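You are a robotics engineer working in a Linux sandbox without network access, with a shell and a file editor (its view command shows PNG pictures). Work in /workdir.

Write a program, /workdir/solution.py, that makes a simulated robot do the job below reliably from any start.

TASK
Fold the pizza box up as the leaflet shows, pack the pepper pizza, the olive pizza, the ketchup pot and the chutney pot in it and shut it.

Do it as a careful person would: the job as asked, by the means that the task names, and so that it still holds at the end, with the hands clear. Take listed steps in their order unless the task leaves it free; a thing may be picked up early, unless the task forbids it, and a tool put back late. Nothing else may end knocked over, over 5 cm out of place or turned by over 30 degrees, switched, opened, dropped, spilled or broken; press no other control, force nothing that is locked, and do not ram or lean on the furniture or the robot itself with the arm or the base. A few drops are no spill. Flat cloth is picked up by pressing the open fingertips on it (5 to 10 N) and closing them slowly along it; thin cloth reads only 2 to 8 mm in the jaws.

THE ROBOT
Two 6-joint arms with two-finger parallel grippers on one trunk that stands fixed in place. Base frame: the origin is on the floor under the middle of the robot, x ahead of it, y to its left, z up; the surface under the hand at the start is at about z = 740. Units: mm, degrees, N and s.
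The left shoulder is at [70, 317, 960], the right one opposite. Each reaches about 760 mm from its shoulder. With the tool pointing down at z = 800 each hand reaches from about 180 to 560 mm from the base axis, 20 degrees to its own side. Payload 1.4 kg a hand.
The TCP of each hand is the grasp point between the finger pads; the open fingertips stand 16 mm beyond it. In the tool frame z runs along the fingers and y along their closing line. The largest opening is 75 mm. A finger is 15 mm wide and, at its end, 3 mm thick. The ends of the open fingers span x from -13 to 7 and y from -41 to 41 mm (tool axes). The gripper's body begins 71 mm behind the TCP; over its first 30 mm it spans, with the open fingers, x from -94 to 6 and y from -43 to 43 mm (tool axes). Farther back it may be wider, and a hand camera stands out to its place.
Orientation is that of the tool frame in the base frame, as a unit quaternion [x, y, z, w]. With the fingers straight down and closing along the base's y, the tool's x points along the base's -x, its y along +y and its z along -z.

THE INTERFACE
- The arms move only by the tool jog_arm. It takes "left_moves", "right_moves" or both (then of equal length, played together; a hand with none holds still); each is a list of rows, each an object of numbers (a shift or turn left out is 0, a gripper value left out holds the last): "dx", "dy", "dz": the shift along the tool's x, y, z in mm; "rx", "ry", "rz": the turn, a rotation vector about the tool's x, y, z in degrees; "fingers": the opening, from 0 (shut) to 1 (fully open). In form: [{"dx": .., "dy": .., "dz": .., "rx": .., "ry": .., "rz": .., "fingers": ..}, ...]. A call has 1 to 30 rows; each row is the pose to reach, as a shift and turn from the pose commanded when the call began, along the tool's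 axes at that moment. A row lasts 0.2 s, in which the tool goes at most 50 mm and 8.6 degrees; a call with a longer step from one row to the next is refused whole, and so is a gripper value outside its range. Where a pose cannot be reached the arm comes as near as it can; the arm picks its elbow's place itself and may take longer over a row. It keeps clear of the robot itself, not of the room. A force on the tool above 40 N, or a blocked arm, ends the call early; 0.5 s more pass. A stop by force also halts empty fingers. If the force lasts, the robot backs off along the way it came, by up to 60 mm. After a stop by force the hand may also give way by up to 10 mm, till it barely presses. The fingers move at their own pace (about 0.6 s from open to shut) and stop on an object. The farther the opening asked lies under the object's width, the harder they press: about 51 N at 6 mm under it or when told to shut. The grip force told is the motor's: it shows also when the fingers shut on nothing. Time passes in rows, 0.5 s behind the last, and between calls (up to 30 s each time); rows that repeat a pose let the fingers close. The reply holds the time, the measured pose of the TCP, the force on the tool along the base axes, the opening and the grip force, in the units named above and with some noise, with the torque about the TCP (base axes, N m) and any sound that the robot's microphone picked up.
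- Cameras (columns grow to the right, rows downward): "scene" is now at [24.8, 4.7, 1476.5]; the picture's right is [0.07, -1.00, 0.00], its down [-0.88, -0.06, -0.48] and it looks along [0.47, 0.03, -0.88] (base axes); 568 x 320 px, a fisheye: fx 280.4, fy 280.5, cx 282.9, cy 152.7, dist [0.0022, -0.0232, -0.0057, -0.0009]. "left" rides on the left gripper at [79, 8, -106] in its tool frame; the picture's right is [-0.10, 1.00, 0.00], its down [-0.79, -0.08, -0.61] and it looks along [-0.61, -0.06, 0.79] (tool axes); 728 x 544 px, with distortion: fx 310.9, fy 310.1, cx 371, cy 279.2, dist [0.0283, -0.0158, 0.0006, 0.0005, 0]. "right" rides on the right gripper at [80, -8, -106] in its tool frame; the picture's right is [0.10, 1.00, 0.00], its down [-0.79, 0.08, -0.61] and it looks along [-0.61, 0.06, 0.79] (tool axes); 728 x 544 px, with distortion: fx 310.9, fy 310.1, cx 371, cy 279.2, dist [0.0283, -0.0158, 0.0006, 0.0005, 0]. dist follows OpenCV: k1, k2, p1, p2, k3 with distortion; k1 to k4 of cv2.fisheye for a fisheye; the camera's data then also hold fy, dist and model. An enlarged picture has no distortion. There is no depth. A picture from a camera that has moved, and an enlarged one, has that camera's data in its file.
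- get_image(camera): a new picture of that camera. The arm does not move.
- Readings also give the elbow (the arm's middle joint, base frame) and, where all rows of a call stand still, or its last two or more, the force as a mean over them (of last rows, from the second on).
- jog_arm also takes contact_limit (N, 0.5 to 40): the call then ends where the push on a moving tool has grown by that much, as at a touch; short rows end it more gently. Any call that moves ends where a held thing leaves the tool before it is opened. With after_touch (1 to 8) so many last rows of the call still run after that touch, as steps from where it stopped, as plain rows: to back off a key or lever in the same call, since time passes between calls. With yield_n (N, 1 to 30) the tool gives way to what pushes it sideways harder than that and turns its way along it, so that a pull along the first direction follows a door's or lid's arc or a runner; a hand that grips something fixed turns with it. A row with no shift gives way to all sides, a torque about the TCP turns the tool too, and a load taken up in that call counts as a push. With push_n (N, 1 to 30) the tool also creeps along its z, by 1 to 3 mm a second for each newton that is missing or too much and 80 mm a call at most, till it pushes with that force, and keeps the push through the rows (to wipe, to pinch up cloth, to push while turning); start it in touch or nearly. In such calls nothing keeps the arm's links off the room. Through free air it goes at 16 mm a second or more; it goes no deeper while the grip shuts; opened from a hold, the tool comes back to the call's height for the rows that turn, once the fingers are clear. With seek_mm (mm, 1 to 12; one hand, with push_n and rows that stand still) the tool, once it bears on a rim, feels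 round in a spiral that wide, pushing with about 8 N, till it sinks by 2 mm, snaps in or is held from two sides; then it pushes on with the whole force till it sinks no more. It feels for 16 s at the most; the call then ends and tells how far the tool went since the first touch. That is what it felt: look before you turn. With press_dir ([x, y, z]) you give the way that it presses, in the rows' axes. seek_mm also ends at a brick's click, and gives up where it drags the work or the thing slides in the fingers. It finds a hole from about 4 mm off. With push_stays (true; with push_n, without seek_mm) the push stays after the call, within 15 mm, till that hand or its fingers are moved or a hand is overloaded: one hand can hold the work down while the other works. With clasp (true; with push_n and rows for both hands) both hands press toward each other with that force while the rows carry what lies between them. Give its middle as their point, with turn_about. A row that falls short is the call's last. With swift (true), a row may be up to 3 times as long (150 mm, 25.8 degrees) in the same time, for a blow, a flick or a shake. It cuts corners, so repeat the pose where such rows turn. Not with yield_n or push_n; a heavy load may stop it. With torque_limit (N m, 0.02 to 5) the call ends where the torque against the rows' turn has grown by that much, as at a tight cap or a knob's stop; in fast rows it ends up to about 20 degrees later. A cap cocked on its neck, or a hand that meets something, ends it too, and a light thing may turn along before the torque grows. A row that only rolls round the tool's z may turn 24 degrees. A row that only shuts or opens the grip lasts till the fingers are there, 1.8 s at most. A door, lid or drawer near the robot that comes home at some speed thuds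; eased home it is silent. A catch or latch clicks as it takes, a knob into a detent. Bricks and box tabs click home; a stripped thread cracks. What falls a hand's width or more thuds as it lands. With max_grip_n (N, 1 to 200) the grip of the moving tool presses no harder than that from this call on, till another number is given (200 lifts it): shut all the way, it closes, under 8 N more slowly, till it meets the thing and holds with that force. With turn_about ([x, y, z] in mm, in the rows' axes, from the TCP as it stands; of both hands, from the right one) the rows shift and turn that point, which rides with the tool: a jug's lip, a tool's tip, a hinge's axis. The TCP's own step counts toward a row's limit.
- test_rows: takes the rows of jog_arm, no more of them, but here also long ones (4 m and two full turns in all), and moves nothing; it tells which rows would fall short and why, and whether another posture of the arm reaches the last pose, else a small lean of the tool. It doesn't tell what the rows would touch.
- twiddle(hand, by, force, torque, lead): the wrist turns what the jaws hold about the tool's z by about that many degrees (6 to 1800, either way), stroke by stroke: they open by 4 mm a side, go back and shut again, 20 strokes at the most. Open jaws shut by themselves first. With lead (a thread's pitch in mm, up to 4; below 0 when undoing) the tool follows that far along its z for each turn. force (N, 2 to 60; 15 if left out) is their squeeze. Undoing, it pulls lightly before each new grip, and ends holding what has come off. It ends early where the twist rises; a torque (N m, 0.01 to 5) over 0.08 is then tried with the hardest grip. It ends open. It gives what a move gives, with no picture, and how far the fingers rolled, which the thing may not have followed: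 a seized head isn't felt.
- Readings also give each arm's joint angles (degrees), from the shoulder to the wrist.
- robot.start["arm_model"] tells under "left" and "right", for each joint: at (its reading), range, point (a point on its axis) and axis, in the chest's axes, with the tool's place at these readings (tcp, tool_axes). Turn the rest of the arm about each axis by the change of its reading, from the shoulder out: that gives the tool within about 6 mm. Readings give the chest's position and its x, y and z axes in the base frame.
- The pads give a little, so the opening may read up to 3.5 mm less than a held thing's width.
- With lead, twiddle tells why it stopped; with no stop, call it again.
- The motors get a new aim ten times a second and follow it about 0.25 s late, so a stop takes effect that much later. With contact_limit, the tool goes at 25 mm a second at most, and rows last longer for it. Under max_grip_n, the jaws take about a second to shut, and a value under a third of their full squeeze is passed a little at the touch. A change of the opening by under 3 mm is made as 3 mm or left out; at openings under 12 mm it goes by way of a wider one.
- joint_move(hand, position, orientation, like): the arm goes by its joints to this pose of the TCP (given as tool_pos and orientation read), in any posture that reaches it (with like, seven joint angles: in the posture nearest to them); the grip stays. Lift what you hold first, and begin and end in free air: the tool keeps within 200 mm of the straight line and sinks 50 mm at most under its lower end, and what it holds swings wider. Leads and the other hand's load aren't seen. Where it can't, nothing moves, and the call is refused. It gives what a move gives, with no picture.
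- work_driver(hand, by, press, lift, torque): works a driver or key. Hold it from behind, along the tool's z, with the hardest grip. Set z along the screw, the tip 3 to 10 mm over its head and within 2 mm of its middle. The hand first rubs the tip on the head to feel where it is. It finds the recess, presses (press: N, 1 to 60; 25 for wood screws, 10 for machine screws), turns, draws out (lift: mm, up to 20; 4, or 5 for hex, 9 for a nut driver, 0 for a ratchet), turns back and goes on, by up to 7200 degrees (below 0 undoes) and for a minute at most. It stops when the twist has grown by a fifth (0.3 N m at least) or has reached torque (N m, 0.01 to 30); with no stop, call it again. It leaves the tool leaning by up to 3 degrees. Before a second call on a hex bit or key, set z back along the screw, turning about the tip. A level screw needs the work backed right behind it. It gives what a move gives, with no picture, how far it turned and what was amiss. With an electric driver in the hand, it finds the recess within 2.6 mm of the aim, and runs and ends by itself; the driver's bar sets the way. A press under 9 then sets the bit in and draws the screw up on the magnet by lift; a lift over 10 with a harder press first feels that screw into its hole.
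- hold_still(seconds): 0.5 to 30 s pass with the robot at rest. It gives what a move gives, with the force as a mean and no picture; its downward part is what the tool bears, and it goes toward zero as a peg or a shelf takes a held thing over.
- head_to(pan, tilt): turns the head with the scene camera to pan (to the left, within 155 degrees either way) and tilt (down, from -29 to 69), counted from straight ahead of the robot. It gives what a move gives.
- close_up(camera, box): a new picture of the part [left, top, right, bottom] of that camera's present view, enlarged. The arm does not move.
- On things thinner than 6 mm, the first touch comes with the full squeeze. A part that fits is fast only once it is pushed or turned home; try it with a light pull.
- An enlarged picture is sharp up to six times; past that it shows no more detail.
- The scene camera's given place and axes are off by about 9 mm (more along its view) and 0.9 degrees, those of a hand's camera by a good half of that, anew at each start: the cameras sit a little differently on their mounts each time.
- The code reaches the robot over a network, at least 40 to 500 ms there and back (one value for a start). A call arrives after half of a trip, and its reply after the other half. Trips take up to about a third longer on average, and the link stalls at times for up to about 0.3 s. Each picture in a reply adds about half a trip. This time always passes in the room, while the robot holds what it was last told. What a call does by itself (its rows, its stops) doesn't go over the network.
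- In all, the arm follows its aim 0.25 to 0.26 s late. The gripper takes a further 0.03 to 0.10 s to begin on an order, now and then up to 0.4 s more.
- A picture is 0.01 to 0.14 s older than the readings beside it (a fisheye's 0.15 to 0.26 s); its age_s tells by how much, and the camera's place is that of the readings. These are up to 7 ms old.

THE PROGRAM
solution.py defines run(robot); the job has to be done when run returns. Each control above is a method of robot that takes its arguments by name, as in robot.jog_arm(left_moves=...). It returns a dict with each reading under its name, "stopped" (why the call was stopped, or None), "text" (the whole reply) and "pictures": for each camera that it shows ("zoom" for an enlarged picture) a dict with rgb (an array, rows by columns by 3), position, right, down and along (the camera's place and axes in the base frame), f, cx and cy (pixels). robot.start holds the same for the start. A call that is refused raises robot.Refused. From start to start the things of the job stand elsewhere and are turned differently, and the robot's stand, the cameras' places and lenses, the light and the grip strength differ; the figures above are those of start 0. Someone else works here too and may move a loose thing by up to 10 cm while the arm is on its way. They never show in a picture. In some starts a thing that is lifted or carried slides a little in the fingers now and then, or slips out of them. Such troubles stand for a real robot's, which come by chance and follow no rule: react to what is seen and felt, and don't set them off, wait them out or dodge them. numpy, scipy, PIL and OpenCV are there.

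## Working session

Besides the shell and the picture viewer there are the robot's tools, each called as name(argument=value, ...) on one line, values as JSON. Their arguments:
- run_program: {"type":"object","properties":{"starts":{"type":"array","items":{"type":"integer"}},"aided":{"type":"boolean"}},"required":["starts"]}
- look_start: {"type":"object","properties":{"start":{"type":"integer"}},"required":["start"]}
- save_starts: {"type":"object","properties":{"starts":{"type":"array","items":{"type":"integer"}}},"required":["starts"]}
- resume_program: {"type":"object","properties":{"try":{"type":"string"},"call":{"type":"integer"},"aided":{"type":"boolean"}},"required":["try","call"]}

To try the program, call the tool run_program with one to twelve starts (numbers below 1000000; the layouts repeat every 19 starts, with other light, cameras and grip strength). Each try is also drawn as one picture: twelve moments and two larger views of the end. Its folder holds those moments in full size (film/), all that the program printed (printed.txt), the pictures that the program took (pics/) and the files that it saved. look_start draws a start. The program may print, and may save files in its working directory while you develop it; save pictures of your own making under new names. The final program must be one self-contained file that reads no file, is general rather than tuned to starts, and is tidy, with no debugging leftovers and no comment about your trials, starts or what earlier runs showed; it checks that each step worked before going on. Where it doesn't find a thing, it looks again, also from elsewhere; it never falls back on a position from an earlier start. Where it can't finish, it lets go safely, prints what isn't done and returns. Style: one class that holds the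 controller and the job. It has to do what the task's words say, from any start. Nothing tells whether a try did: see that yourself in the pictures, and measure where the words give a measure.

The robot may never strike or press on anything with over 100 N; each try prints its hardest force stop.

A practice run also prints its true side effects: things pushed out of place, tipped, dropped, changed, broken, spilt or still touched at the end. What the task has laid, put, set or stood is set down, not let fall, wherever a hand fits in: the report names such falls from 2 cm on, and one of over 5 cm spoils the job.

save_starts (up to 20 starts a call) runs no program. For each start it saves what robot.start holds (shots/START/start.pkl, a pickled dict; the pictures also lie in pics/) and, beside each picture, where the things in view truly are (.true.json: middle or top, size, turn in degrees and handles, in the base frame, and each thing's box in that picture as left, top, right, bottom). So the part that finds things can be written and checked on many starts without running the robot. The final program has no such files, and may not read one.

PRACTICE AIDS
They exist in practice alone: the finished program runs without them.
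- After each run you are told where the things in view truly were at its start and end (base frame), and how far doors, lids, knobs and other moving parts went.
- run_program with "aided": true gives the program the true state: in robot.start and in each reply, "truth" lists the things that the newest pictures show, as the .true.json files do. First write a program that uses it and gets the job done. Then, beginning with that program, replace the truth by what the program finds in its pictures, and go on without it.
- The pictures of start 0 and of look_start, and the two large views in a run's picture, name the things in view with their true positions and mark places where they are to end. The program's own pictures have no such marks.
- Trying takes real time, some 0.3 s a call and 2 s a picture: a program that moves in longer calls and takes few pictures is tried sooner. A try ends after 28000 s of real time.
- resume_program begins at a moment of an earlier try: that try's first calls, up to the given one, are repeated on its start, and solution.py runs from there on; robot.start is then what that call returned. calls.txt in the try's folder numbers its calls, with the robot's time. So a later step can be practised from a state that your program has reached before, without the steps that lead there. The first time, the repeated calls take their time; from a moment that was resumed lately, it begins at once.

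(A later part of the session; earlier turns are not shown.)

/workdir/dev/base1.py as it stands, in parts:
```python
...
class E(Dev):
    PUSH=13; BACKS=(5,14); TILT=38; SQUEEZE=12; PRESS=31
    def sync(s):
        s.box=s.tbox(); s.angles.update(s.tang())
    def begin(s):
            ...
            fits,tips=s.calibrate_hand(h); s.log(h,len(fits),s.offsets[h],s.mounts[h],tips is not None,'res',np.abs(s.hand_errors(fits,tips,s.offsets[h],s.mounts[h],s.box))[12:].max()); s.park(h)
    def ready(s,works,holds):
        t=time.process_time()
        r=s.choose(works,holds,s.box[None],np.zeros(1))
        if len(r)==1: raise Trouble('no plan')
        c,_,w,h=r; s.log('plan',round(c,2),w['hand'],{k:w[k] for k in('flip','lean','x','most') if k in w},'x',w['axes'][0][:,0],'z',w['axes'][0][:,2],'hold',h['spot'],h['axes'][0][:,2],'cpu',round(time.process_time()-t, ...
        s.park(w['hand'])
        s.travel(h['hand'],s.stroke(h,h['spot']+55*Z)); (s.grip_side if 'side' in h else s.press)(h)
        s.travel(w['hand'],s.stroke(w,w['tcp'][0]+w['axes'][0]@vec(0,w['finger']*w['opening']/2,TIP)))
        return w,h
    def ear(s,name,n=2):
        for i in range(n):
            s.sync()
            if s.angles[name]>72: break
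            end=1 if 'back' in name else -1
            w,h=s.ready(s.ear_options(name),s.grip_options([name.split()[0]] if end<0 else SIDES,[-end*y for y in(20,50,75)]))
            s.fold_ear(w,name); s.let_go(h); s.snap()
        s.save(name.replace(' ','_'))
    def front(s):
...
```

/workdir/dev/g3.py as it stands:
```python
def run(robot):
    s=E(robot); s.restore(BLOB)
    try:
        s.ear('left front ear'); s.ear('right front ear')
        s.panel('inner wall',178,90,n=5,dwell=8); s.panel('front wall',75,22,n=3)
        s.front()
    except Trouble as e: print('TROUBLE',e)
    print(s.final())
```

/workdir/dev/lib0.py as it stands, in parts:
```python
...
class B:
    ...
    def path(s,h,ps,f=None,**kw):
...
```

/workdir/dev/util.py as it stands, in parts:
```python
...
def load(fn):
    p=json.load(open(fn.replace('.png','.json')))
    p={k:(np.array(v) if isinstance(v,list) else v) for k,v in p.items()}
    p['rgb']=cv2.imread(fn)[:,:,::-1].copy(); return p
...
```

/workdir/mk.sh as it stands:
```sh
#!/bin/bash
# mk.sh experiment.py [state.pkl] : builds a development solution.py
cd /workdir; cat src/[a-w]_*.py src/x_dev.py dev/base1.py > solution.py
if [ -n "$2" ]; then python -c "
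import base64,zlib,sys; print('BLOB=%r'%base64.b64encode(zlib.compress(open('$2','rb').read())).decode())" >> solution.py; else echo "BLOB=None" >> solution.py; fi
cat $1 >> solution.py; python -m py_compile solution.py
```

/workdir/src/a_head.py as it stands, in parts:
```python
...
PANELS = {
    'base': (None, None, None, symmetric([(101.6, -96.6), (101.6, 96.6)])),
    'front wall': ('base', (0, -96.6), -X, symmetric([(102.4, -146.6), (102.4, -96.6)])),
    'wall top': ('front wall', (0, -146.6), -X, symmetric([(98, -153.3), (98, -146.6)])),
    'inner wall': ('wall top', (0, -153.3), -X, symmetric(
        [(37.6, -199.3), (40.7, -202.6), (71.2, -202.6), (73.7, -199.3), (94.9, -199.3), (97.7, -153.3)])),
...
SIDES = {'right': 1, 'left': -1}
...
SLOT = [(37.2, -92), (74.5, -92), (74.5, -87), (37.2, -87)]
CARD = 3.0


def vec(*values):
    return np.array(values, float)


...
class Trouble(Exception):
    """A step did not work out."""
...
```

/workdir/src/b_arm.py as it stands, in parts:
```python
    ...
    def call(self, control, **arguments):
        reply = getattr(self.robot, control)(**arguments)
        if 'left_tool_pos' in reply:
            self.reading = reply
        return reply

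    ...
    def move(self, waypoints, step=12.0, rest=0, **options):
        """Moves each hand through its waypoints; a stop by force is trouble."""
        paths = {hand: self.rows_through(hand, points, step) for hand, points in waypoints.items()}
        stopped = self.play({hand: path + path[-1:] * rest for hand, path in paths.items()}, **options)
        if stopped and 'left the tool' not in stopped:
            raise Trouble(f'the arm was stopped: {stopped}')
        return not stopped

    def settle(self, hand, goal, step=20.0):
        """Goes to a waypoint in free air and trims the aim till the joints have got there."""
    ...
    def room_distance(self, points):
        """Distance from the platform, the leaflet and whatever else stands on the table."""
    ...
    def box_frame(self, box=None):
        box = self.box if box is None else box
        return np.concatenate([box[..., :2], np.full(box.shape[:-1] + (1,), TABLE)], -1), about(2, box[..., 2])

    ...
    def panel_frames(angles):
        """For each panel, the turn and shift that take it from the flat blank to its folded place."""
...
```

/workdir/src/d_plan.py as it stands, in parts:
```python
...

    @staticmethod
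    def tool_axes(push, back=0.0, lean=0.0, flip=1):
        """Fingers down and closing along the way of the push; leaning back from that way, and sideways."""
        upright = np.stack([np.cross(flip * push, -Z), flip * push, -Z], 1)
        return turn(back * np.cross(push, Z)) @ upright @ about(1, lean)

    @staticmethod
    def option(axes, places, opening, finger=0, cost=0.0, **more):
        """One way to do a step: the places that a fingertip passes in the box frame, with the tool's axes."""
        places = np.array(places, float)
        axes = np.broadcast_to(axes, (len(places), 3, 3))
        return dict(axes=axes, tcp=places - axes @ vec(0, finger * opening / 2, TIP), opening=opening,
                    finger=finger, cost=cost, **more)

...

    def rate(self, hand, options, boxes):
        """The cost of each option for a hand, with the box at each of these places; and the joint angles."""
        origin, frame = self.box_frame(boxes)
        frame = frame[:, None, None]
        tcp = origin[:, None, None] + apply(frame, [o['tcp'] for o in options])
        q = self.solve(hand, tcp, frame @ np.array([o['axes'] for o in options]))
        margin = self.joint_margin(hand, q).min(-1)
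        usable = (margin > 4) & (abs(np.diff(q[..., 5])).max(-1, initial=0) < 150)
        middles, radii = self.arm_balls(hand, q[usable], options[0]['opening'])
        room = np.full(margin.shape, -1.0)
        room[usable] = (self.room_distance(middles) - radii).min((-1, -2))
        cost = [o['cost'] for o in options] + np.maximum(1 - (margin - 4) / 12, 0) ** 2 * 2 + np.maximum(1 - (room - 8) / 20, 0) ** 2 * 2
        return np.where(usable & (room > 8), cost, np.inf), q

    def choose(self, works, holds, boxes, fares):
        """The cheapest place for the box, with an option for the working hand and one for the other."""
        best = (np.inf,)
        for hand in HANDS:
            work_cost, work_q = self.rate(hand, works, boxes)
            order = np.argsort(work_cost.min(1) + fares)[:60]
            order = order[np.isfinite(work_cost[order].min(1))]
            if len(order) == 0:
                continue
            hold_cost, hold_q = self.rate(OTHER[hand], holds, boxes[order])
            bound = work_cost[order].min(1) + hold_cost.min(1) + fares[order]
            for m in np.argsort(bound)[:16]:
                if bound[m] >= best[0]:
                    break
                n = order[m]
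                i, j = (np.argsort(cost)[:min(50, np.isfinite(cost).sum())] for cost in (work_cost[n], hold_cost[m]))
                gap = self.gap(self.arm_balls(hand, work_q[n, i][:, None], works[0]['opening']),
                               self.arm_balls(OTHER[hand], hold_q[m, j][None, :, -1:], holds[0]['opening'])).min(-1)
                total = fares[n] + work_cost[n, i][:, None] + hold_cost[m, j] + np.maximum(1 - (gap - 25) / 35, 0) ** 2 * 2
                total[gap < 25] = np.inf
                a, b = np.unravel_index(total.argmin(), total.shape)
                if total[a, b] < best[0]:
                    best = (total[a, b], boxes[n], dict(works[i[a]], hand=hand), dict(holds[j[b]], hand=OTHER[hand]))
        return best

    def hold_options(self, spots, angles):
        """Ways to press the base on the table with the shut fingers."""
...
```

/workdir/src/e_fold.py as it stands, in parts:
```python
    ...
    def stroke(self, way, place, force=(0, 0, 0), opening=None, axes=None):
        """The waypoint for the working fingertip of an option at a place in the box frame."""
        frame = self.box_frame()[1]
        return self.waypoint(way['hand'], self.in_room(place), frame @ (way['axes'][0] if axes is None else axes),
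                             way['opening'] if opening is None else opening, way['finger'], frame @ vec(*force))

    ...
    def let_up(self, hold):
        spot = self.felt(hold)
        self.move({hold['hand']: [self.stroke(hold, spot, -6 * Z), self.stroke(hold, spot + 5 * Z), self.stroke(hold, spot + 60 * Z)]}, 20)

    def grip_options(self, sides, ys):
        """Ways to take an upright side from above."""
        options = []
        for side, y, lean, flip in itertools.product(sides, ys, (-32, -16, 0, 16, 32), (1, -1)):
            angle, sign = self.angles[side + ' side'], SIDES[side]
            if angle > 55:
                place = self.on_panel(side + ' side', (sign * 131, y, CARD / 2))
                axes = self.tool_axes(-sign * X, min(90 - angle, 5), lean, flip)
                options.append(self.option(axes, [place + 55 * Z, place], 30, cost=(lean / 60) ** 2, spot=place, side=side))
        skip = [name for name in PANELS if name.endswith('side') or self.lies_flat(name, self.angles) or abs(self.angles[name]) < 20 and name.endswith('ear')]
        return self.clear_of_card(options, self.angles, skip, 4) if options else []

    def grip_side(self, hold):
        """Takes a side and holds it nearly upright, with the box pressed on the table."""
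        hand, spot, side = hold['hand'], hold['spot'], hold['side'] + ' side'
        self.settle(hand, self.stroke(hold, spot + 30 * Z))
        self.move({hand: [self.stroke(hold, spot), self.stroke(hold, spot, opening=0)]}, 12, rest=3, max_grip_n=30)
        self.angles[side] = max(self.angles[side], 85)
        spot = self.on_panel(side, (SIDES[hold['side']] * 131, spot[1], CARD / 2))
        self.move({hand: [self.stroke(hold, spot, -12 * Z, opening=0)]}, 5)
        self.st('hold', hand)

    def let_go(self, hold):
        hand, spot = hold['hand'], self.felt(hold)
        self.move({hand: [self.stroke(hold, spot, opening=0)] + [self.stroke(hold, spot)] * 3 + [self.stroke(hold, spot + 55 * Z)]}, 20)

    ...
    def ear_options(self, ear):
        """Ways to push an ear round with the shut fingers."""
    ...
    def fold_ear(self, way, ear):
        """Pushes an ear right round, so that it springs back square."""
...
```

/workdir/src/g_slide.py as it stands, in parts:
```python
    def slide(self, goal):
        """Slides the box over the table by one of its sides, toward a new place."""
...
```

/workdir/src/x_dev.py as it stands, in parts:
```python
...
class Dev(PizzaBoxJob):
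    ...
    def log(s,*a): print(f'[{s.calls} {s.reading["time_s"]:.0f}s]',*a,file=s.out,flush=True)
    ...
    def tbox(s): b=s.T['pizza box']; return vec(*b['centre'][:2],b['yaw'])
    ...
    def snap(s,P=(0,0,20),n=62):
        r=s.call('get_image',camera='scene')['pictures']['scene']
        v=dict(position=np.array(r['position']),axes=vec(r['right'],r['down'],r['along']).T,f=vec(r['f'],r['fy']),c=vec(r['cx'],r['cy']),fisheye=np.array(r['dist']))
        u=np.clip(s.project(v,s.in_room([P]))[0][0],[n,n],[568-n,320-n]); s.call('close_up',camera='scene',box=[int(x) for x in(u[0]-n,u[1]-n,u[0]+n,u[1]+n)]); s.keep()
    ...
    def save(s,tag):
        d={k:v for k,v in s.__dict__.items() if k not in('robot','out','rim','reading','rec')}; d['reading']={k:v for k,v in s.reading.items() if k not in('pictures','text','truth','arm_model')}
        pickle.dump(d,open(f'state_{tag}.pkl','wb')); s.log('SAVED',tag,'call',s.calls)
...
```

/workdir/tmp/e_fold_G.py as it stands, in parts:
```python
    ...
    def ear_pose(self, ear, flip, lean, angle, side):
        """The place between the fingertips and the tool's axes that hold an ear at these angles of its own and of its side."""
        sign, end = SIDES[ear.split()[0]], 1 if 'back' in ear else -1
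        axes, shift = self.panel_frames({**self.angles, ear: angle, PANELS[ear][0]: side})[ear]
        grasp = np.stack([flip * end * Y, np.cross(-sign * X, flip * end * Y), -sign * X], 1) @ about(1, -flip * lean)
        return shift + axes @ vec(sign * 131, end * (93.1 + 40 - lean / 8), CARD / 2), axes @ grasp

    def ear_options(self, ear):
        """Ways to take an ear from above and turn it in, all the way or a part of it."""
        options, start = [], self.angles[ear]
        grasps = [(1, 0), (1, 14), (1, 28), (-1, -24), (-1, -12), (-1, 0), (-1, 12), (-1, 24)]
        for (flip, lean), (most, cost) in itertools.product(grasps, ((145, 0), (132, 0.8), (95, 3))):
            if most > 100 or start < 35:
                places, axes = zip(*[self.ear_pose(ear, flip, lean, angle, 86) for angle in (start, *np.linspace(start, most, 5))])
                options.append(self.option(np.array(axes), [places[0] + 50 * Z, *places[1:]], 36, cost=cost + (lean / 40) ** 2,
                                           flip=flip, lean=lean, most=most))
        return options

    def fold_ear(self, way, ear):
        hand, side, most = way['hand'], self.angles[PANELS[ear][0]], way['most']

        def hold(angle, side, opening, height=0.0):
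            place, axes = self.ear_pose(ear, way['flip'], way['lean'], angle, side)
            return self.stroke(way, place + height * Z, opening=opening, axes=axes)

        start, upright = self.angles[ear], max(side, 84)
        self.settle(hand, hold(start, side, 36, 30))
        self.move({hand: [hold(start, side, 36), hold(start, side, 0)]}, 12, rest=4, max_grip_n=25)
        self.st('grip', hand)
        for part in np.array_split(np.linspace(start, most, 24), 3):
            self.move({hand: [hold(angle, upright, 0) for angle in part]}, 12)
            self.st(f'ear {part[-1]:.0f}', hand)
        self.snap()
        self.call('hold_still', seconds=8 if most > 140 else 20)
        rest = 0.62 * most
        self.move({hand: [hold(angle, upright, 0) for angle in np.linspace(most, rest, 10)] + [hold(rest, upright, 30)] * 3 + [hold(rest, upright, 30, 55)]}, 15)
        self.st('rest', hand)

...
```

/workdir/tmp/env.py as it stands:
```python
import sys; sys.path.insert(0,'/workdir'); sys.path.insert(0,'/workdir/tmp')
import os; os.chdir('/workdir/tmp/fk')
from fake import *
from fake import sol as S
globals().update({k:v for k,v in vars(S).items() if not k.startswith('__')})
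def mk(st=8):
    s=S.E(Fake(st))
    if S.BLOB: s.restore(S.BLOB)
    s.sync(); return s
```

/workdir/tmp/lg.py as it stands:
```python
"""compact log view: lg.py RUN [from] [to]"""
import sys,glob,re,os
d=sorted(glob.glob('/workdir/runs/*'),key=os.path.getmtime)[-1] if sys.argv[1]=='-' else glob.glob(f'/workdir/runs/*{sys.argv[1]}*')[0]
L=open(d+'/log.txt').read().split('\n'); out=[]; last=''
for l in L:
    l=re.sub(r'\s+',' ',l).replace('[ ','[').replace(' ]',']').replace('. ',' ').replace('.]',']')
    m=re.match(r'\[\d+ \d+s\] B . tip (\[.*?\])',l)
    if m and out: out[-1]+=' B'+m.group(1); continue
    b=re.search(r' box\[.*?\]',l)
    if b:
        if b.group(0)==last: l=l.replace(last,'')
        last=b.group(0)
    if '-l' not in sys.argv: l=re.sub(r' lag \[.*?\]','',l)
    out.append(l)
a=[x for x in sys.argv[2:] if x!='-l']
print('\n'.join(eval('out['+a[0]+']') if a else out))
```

```bash
cd /workdir && cat >> src/g_slide.py <<'E'

    def shape_points(self, angles):
        """Points on the outlines of all panels, in the box frame."""
        points = []
        for name, (axes, shift) in self.panel_frames(angles).items():
            outline = np.array(PANELS[name][3])
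            outline = np.vstack([outline, (outline + np.roll(outline, -1, 0)) / 2])
            points.append(shift + np.c_[outline, np.full(len(outline), CARD / 2)] @ axes.T)
        points = np.vstack(points)
        return points[np.unique(np.round(points / 25), axis=0, return_index=True)[1]]

    def box_room(self, boxes, angles):
        """How much room the box has at these places: from other things, and from falling off the table."""
        origin, frame = self.box_frame(boxes)
        points = origin[..., None, :] + self.shape_points(angles) @ np.swapaxes(frame, -1, -2)
        borne = origin[..., None, :] + BORNE @ np.swapaxes(frame, -1, -2)
        normal, distance = self.table_edge
        return np.minimum(self.room_distance(points).min(-1), (borne[..., :2] @ normal - distance).min(-1))

    def placements(self, *shapes):
        """Places that the box can be slid to, with room for these shapes too, and the fare for each."""
        steps = np.arange(-240, 241, 30.0)
        moves = np.array(list(itertools.product(steps, steps, np.arange(-45, 46, 15.0))))
        moves = moves[np.hypot(moves[:, 0], moves[:, 1]) < 260]
        now = self.box_room(self.box, self.angles)
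        for share in (1, 0.75, 0.5, 0.25):
            moves = moves[self.box_room(self.box + share * moves, self.angles) > min(now - 3 + 15 * share, 15)]
        moves = np.vstack([np.zeros(3), moves])
        for angles in shapes:
            moves = moves[self.box_room(self.box + moves, angles) > np.where(moves.any(1), 15, 4)]
        fares = moves.any(1) * 1.2 + np.hypot(moves[:, 0], moves[:, 1]) / 250 + abs(moves[:, 2]) / 60
        return self.box + moves, fares
E
python - <<'E'
s=open('/workdir/src/a_head.py').read()
s=s.replace("CARD = 3.0\n","CARD = 3.0\n# What has to lie on the table.\nBORNE = np.array([[-85, -96, 0], [85, -96, 0], [-85, 150, 0], [85, 150, 0], [-30, 330, 0], [30, 330, 0.0]])\n")
open('/workdir/src/a_head.py','w').write(s)
s=open('/workdir/dev/base1.py').read()
s=s.replace("""        r=s.choose(works,holds,s.box[None],np.zeros(1))
        if len(r)==1: raise Trouble('no plan')
""","""        r=s.choose(works,holds,s.box[None],np.zeros(1))
        if r[0]>1.5:
            b,f=s.placements(*shapes); r=s.choose(works,holds,b,f); s.log('placements',len(b),r[:2],'cpu',round(time.process_time()-t,1))
            if len(r)>1 and abs(r[1]-s.box).max()>1:
                goal=r[1]
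                for i in range(3):
                    done=s.slide(goal); s.call('get_image',camera='scene'); want=s.box; s.sync(); s.log('slid to',want,s.box)
                    if done: break
                r=s.choose(works,holds,s.box[None],np.zeros(1))
        if len(r)==1: raise Trouble('no plan')
""").replace("def ready(s,works,holds):","def ready(s,works,holds,shapes=()):")
s=s.replace("    def sync(s):\n        s.box=s.tbox();","    table_edge=(vec(.707,-.707),115.)\n    def sync(s):\n        if type(s.robot).__name__=='Fake' and s.box is not None and s.calls>40: return\n        s.box=s.tbox(); s.box[2]%=360;")
open('/workdir/dev/base1.py','w').write(s)
E
cat > tmp/t1.py <<'E'
from env import *
s=mk(); print(s.box, s.box_room(s.box,s.angles)); b,f=s.placements(); print(len(b))
for ear in ('left front ear','right front ear','left back ear','right back ear'):
  end=1 if 'back' in ear else -1
  W=s.ear_options(ear); H=s.grip_options([ear.split()[0]] if end<0 else SIDES,[-end*y for y in(20,50,75)]); t=time.time()
  r=s.choose(W,H,b,f); print(ear,r[:2],time.time()-t)
E
./mk.sh dev/g3.py runs/018_start8/state_right_side.pkl && python tmp/t1.py; cat tmp/td.py; python - <<'E'
import sys; sys.path.insert(0,'/workdir/tmp')
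E
```

```text
[343. -13. 136.] 50.04260191712345
90
left front ear (np.float64(1.1486257024267112), array([343., -13., 136.])) 0.2526583671569824
right front ear (np.float64(4.389576728755106), array([403., -13., 136.])) 0.46271300315856934
left back ear (np.float64(0.2989111847762518), array([343., -13., 136.])) 0.3060121536254883
right back ear (np.float64(2.174882474154693), array([403.,  47., 136.])) 0.297133207321167
from util import *
def topdown(p,z=741,x0=-100,x1=1100,y0=-900,y1=800,s=3):
    X,Y=np.meshgrid(np.arange(x1,x0,-s),np.arange(y1,y0,-s),indexing='ij')
    P=np.stack([X.ravel(),Y.ravel(),np.full(X.size,z)],1); u=proj(p,P).astype(np.float32).reshape(*X.shape,2)
    return cv2.remap(p['rgb'][:,:,::-1],u[...,0],u[...,1],cv2.INTER_LINEAR)
def grid(a,x1=1100,y1=800,s=3):
    a=a.copy()
    for x in range(0,1100,200):
        for y in range(-800,800,200): cv2.circle(a,(int((y1-y)/s),int((x1-x)/s)),2,(0,0,255),-1)
    for y in (300,-300): cv2.circle(a,(int((y1-y)/s),int((x1-60)/s)),int(560/s),(0,160,0),1)
    return a
if __name__=='__main__':
    ims=[]
    for st in (2,3,6,8):
        f=sorted(glob.glob(f'/workdir/runs/014_start{st}/pics/*scene.png'))
        ims.append(grid(topdown(load(f[-1]))))
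    sheet(ims,2)
```

```bash
cd /workdir && cp src/e_fold.py tmp/e_fold_push.py && python - <<'E'
p=open('/workdir/tmp/e_fold_push.py').read()
grip=p[p.index("    def grip_options("):p.index("    def grip_side(")]
s=open('/workdir/tmp/e_fold_G.py').read()
s=s.replace("((145, 0), (132, 0.8), (95, 3))","((145, 0), (132, 0.6), (100, 1.4), (80, 1.8))").replace("if most > 100 or start < 35:","if most > 100 or start < 30:")
s=s.replace("seconds=8 if most > 140 else 20","seconds=20 if most == 132 else 8")
open('/workdir/src/e_fold.py','w').write(s)
s=open('/workdir/src/g_slide.py').read()
open('/workdir/src/g_slide.py','w').write('\n'+grip+s[1:])
s=open('/workdir/dev/base1.py').read()
s=s.replace("""            end=1 if 'back' in name else -1
            w,h=s.ready(s.ear_options(name),s.grip_options([name.split()[0]] if end<0 else SIDES,[-end*y for y in(20,50,75)]))
            s.fold_ear(w,name); s.let_go(h); s.snap()
""","""            w,h=s.ready(s.ear_options(name),s.hold_options([(x,y,0) for x in(-55,0,55) for y in(-55,0,60)],s.angles))
            s.fold_ear(w,name); s.let_up(h); s.snap()
            if type(s.robot).__name__=='Fake': s.angles[name]=.6*w['most']
""").replace("def ear(s,name,n=2)","def ear(s,name,n=3)")
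open('/workdir/dev/base1.py','w').write(s)
E
./mk.sh dev/g3.py runs/018_start8/state_right_side.pkl && python tmp/fake.py 8
```

```text
[93 214s] plan 2.33 right {'flip': -1, 'lean': -24, 'most': 80} x [ 0.   0.9 -0.4] z [ 0.1 -0.4 -0.9] hold [55.  0.  3.] [-0.2  0.2 -0.9] cpu 0.7
[133 89s] plan 1.4 left {'flip': 1, 'lean': 14, 'most': 132} x [ 0.7 -0.6 -0.2] z [-0.1  0.2 -1. ] hold [55. 60.  3.] [ 0.2 -0.2 -0.9] cpu 0.9
[158 142s] plan 0.25 left {'flip': -1, 'lean': -12, 'most': 145} x [-0.   1.  -0.2] z [-0.1 -0.2 -1. ] hold [-55.  60.   3.] [ 0.2 -0.2 -0.9] cpu 0.1
[184 198s] plan 0.0 left lean 0 [  30.  -149.     1.5]
[260 431s] plan 0.0 left lean 0 [ 30.  -96.6   1.5]
[307 572s] plan 1.29 left {'flip': -1, 'lean': 0, 'x': 0} x [1. 0. 0.] z [ 0.   0.2 -1. ] hold [ 0. 45.  3.] [-0.  -0.3 -0.9] cpu 0.0
[343 641s] SAVED front call 343
LS=80 RS=71 box[343. -13. 136.]
```

resume_program(try="018_start8", call=93, aided=true)

```text
start 8: the program ran to its end; ended at 293 s after 37 calls; force stops 0; side effects: none; picture: runs/019_start8/film.png
truly, at the start (base frame, mm): pizza box middle [340.0, -9.0, 741.0], turned 137.0 degrees; pepper pizza middle [720.0, -13.0, 755.0], turned 178.0 degrees; pizza box inside top [338.0, -10.0, 743.0], turned 137.0 degrees; olive pizza middle [719.0, 73.0, 755.0], turned -178.0 degrees; ketchup pot middle [757.0, 181.0, 760.0], turned -180.0 degrees; chutney pot middle [681.0, 181.0, 760.0], turned -180.0 degrees; pizza box back wall middle [256.0, -98.0, 741.0], turned to -0.0 degrees (shut 90.0, open 0.0); pizza box left back ear middle [349.0, -184.0, 741.0], turned to 0.0 degrees (shut 90.0, open 0.0); pizza box left side middle [432.0, -96.0, 741.0], turned to 0.0 degrees (shut 90.0, open 0.0);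 pizza box lid middle [177.0, -183.0, 741.0], turned to 0.0 degrees (shut 90.0, open 0.0); pizza box left lid wing middle [259.0, -265.0, 741.0], turned to 0.0 degrees (shut 90.0, open 0.0); pizza box right front ear middle [331.0, 167.0, 741.0], turned to -0.0 degrees (shut 90.0, open 0.0); pizza box right back ear middle [164.0, -11.0, 741.0], turned to 0.0 degrees (shut 90.0, open 0.0); pizza box right side middle [247.0, 77.0, 741.0], turned to 0.0 degrees (shut 90.0, open 0.0); pizza box right lid wing middle [89.0, -106.0, 741.0], turned to 0.0 degrees (shut 90.0, open 0.0); box leaflet middle [530.0, -304.0, 873.0], turned -144.0 degrees
truly, at the end (base frame, mm): pizza box middle [372.0, 47.0, 742.0], turned 135.0 degrees; pepper pizza middle [720.0, -13.0, 755.0], turned 178.0 degrees; pizza box inside top [371.0, 46.0, 743.0], turned 135.0 degrees; olive pizza middle [719.0, 73.0, 755.0], turned -178.0 degrees; ketchup pot middle [757.0, 181.0, 760.0], turned -180.0 degrees; chutney pot middle [681.0, 181.0, 760.0], turned -180.0 degrees; pizza box right side middle [295.0, 125.0, 765.0], turned to 70.8 degrees (shut 90.0, open 0.0); pizza box right front ear middle [382.0, 212.0, 765.0], turned to -1.2 degrees (shut 90.0, open 0.0); pizza box front wall middle [459.0, 133.0, 742.0], turned to 0.0 degrees (shut 90.0, open 0.0); pizza box wall top middle [479.0, 153.0, 742.0], turned to -0.0 degrees (shut 90.0, open 0.0); pizza box right back ear middle [208.0, 41.0, 765.0], turned to -1.2 degrees (shut 90.0, open 0.0); pizza box inner wall middle [499.0, 173.0, 742.0], turned to -0.0 degrees (shut 90.0, open 0.0); pizza box left front ear middle [513.0, 67.0, 770.0], turned to 45.6 degrees (shut 90.0, open 0.0); pizza box back wall middle [285.0, -38.0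, 742.0], turned to -0.0 degrees (shut 90.0, open 0.0); pizza box left side middle [446.0, -28.0, 766.0], turned to 80.0 degrees (shut 90.0, open 0.0); pizza box left back ear middle [360.0, -113.0, 766.0], turned to -0.5 degrees (shut 90.0, open 0.0)
truly, parts that move: pizza box back wall turns from 90 (shut) to 0 (open) degrees: -0 at the start, -0.2 to 0.1 on the way, -0 at the end; pizza box left back ear turns from 90 (shut) to 0 (open) degrees: 0 at the start, -0.6 to 0 on the way, -0.5 at the end; pizza box left side turns from 90 (shut) to 0 (open) degrees: 0 at the start, 0 to 134.5 on the way, 80 at the end; pizza box lid turns from 90 (shut) to 0 (open) degrees: 0 at the start, -0.1 to 0 on the way, 0 at the end; pizza box left lid wing turns from 90 (shut) to 0 (open) degrees: 0 at the start, 0 to 0 on the way, 0 at the end; pizza box right front ear turns from 90 (shut) to 0 (open) degrees: -0 at the start, -1.2 to -0 on the way, -1.2 at the end; pizza box right back ear turns from 90 (shut) to 0 (open) degrees: 0 at the start, -1.2 to 0 on the way, -1.2 at the end; pizza box right side turns from 90 (shut) to 0 (open) degrees: 0 at the start, 0 to 130.4 on the way, 70.8 at the end
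TROUBLE no plan
LS=80 RS=71 LFE=46 box[372.  47. 135.]
```

```bash
cd /workdir && python tmp/lg.py 019 | cut -c1-170
```

```text
[93 214s] placements 90 (np.float64(2.3284655139008583), array([343., -13., 136])) cpu 0.7
[93 214s] plan 2.33 right {'flip': -1, 'lean': -24, 'most': 80} x [0 0.9 -0.4] z [0.1 -0.4 -0.9] hold [55 0 3] [-0.2 0.2 -0.9] cpu 0.7
[101 232s] hold l tip [61.8 -0.3 2.9] F [-1.6 0.7 21.6] w 0.0 g 44.9 LS=80 RS=71 box[343 -13 136]
[107 245s] grip r tip [-105.4 -133.4 29.2] F [3.1 9.7 0.7] w 2.4 g 25.4
[108 248s] ear 24 r tip [-88.5 -130.9 30.8] F [3.9 14.1 -0.4] w 2.4 g 24.9 LS=85 LFE=22
[109 250s] ear 52 r tip [-74.3 -120.6 32.1] F [4.5 11.2 -0.7] w 2.4 g 24.9 LFE=51
[110 252s] ear 80 r tip [-66.7 -103.9 33] F [3.6 13.7 -1] w 2.4 g 25.0 LFE=79
[114 265s] rest r tip [-73.5 -124.2 83.9] F [-0.2 -1.3 -3.4] w 30.5 g 0.1 LS=80 LFE=46
[117 267s] placements 90 (np.float64(2.8892768442672683), array([373., 47., 136])) cpu 0.7
[128 291s] slid l tip [111.5 -55.4 29.9] F [-5.6 -1 -3.2] w 2.4 g 24.8 RS=85 box[366 52 136]
[130 293s] slid to [373 47 136] [372 47 135]
```

```bash
cd /workdir && python - <<'E'
import pickle
st=pickle.load(open('/workdir/shots/8/start.pkl','rb'))
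print([j['range'] for j in st['arm_model']['right']['joints']] if 'joints' in st['arm_model']['right'] else st['arm_model']['right'])
s=open('/workdir/src/d_plan.py').read()
s=s.replace("usable = (margin > 4)","usable = (margin > 1)")
s=s.replace("""        cost = [o['cost'] for o in options] + np.maximum(1 - (margin - 4) / 12, 0) ** 2 * 2 + np.maximum(1 - (room - 8) / 20, 0) ** 2 * 2
        return np.where(usable & (room > 8), cost, np.inf), q
""","""        cost = [o['cost'] for o in options] + self.tightness(margin, 1, 15) + self.tightness(room, 4, 26)
        return cost, q
""")
s=s.replace("""    def rate(self""","""    @staticmethod
    def tightness(room, least, ample):
        \"\"\"The cost of having little room.\"\"\"
        return np.where(room > least, 5 * np.maximum((ample - room) / (ample - least), 0) ** 3, np.inf)

    def rate(self""")
s=s.replace(""" + np.maximum(1 - (gap - 25) / 35, 0) ** 2 * 2
                total[gap < 25] = np.inf
""",""" + self.tightness(gap, 18, 60)
""")
open('/workdir/src/d_plan.py','w').write(s)
s=open('/workdir/src/e_fold.py').read()
s=s.replace("""        for (flip, lean), (most, cost) in itertools.product(grasps, ((145, 0), (132, 0.6), (100, 1.4), (80, 1.8))):
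            if most > 100 or start < 30:
                places, axes = zip(*[self.ear_pose(ear, flip, lean, angle, 86) for angle in (start, *np.linspace(start, most, 5))])
                options.append(self.option(np.array(axes), [places[0] + 50 * Z, *places[1:]], 36, cost=cost + (lean / 40) ** 2,
                                           flip=flip, lean=lean, most=most))
""","""        for (flip, lean), askew, (most, cost) in itertools.product(grasps, (0, 24), ((145, 0), (132, 0.6), (100, 1.4), (80, 1.8))):
            if most > 100 or start < 30:
                above = self.ear_pose(ear, flip, lean, start, 86)[0] + 50 * Z
                places, axes = zip(*[self.ear_pose(ear, flip, lean, angle, 86) for angle in np.linspace(start + askew, most, 5)])
                options.append(self.option(np.array([axes[0], *axes]), [above, *places], 44, cost=cost + (lean / 40) ** 2 + askew / 80,
                                           flip=flip, lean=lean, most=most, askew=askew))
""")
s=s.replace("""        def hold(angle, side, opening, height=0.0):
            place, axes = self.ear_pose(ear, way['flip'], way['lean'], angle, side)
            return self.stroke(way, place + height * Z, opening=opening, axes=axes)
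""","""        def hold(angle, side, opening, height=0.0, askew=0.0):
            place = self.ear_pose(ear, way['flip'], way['lean'], angle, side)[0]
            axes = self.ear_pose(ear, way['flip'], way['lean'], angle + askew, side)[1]
            return self.stroke(way, place + height * Z, opening=opening, axes=axes)
""")
s=s.replace("""        self.settle(hand, hold(start, side, 36, 30))
        self.move({hand: [hold(start, side, 36), hold(start, side, 0)]}, 12, rest=4, max_grip_n=25)
        self.st('grip', hand)
""","""        self.settle(hand, hold(start, side, 44, 30, way['askew']))
        self.move({hand: [hold(start, side, 44, 0, way['askew']), hold(start, side, 16, 0, way['askew']),
                          hold(start + way['askew'], upright, 0)]}, 10, rest=4, max_grip_n=25)
        self.st('grip', hand)
        start += way['askew']
""")
open('/workdir/src/e_fold.py','w').write(s)
s=open('/workdir/dev/base1.py').read()
s=s.replace("'x','most')","'x','most','askew')")
open('/workdir/dev/base1.py','w').write(s)
E
./mk.sh dev/g3.py runs/018_start8/state_right_side.pkl && python tmp/fake.py 8
```

```text
{'at': [30.76, 15.28, 0.0, 93.3, 70.89, 89.61, 30.16], 'range': [[-148.0, 173.0], [-88.0, 118.0], [0.0, 0.0], [2.0, 175.0], [-88.0, 88.0], [2.0, 178.0], [-118.0, 118.0]], 'point': [[60.0, -300.0, -40.9], [77.2, -289.8, 0.0], [77.2, -289.8, 0.0], [137.0, -254.2, 254.7], [353.0, -125.6, 233.5], [387.5, -105.1, 159.8], [353.7, -124.9, 124.2]], 'axis': [[0.0, 0.0, 1.0], [-0.5114, 0.8593, 0.0], [0.0, 0.0, 0.0], [-0.5114, 0.8593, 0.0], [-0.5114, 0.8593, 0.0], [-0.8593, -0.5114, -0.0092], [0.0045, 0.0105, -0.9999]], 'slides': [False, False, False, False, False, False, False], 'tcp': [310.3, -124.0, -7.0], 'tool_axes': [[-0.9999, -0.0105, -0.0046], [-0.0105, 0.9999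, 0.0104], [0.0045, 0.0105, -0.9999]]}
[93 214s] plan 2.33 right {'flip': -1, 'lean': -24, 'most': 80, 'askew': 0} x [ 0.   0.9 -0.4] z [ 0.1 -0.4 -0.9] hold [ 55. -55.   3.] [-0.2 -0.2 -0.9] cpu 1.1
[133 92s] plan 0.41 right {'flip': 1, 'lean': 0, 'most': 145, 'askew': 24} x [ 0.9 -0.3  0.1] z [ 0.1  0.  -1. ] hold [55. 60.  3.] [ 0.  0. -1.] cpu 1.4
[158 147s] plan 0.19 left {'flip': -1, 'lean': 0, 'most': 145, 'askew': 0} x [-0.  1.  0.] z [-0.1  0.  -1. ] hold [-55.  60.   3.] [ 0.2 -0.2 -0.9] cpu 0.2
[185 208s] plan 0.0 left lean 0 [  30.  -149.     1.5]
[261 441s] plan 0.0 left lean 0 [ 30.  -96.6   1.5]
[308 580s] plan 1.69 left {'flip': -1, 'lean': -30, 'x': 20} x [ 0.9  0.1 -0.5] z [-0.5  0.2 -0.8] hold [ 0. 45.  3.] [-0.  -0.3 -0.9] cpu 1.1
[343 641s] SAVED front call 343
LS=80 RS=71 box[343. -13. 136.]
```

```bash
cd /workdir && ls && wc -l src/*.py dev/*.py && cat mk.sh
```

```text
__pycache__
dev
mk.sh
pics
runs
shots
solution.py
src
start0
tmp
  147 src/a_head.py
  274 src/b_arm.py
  163 src/c_see.py
   78 src/d_plan.py
  113 src/e_fold.py
   85 src/f_straddle.py
   74 src/g_slide.py
   38 src/x_dev.py
   60 dev/base1.py
   33 dev/box.py
   19 dev/e1.py
   12 dev/e2.py
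   21 dev/e3.py
   12 dev/e4.py
   35 dev/e5.py
   42 dev/f1.py
   55 dev/f2.py
    6 dev/g1.py
    8 dev/g2.py
    8 dev/g3.py
  130 dev/lib0.py
    1 dev/state.py
   27 dev/util.py
 1441 total
#!/bin/bash
# mk.sh experiment.py [state.pkl] : builds a development solution.py
cd /workdir; cat src/[a-w]_*.py src/x_dev.py dev/base1.py > solution.py
if [ -n "$2" ]; then python -c "
import base64,zlib,sys; print('BLOB=%r'%base64.b64encode(zlib.compress(open('$2','rb').read())).decode())" >> solution.py; else echo "BLOB=None" >> solution.py; fi
cat $1 >> solution.py; python -m py_compile solution.py
```

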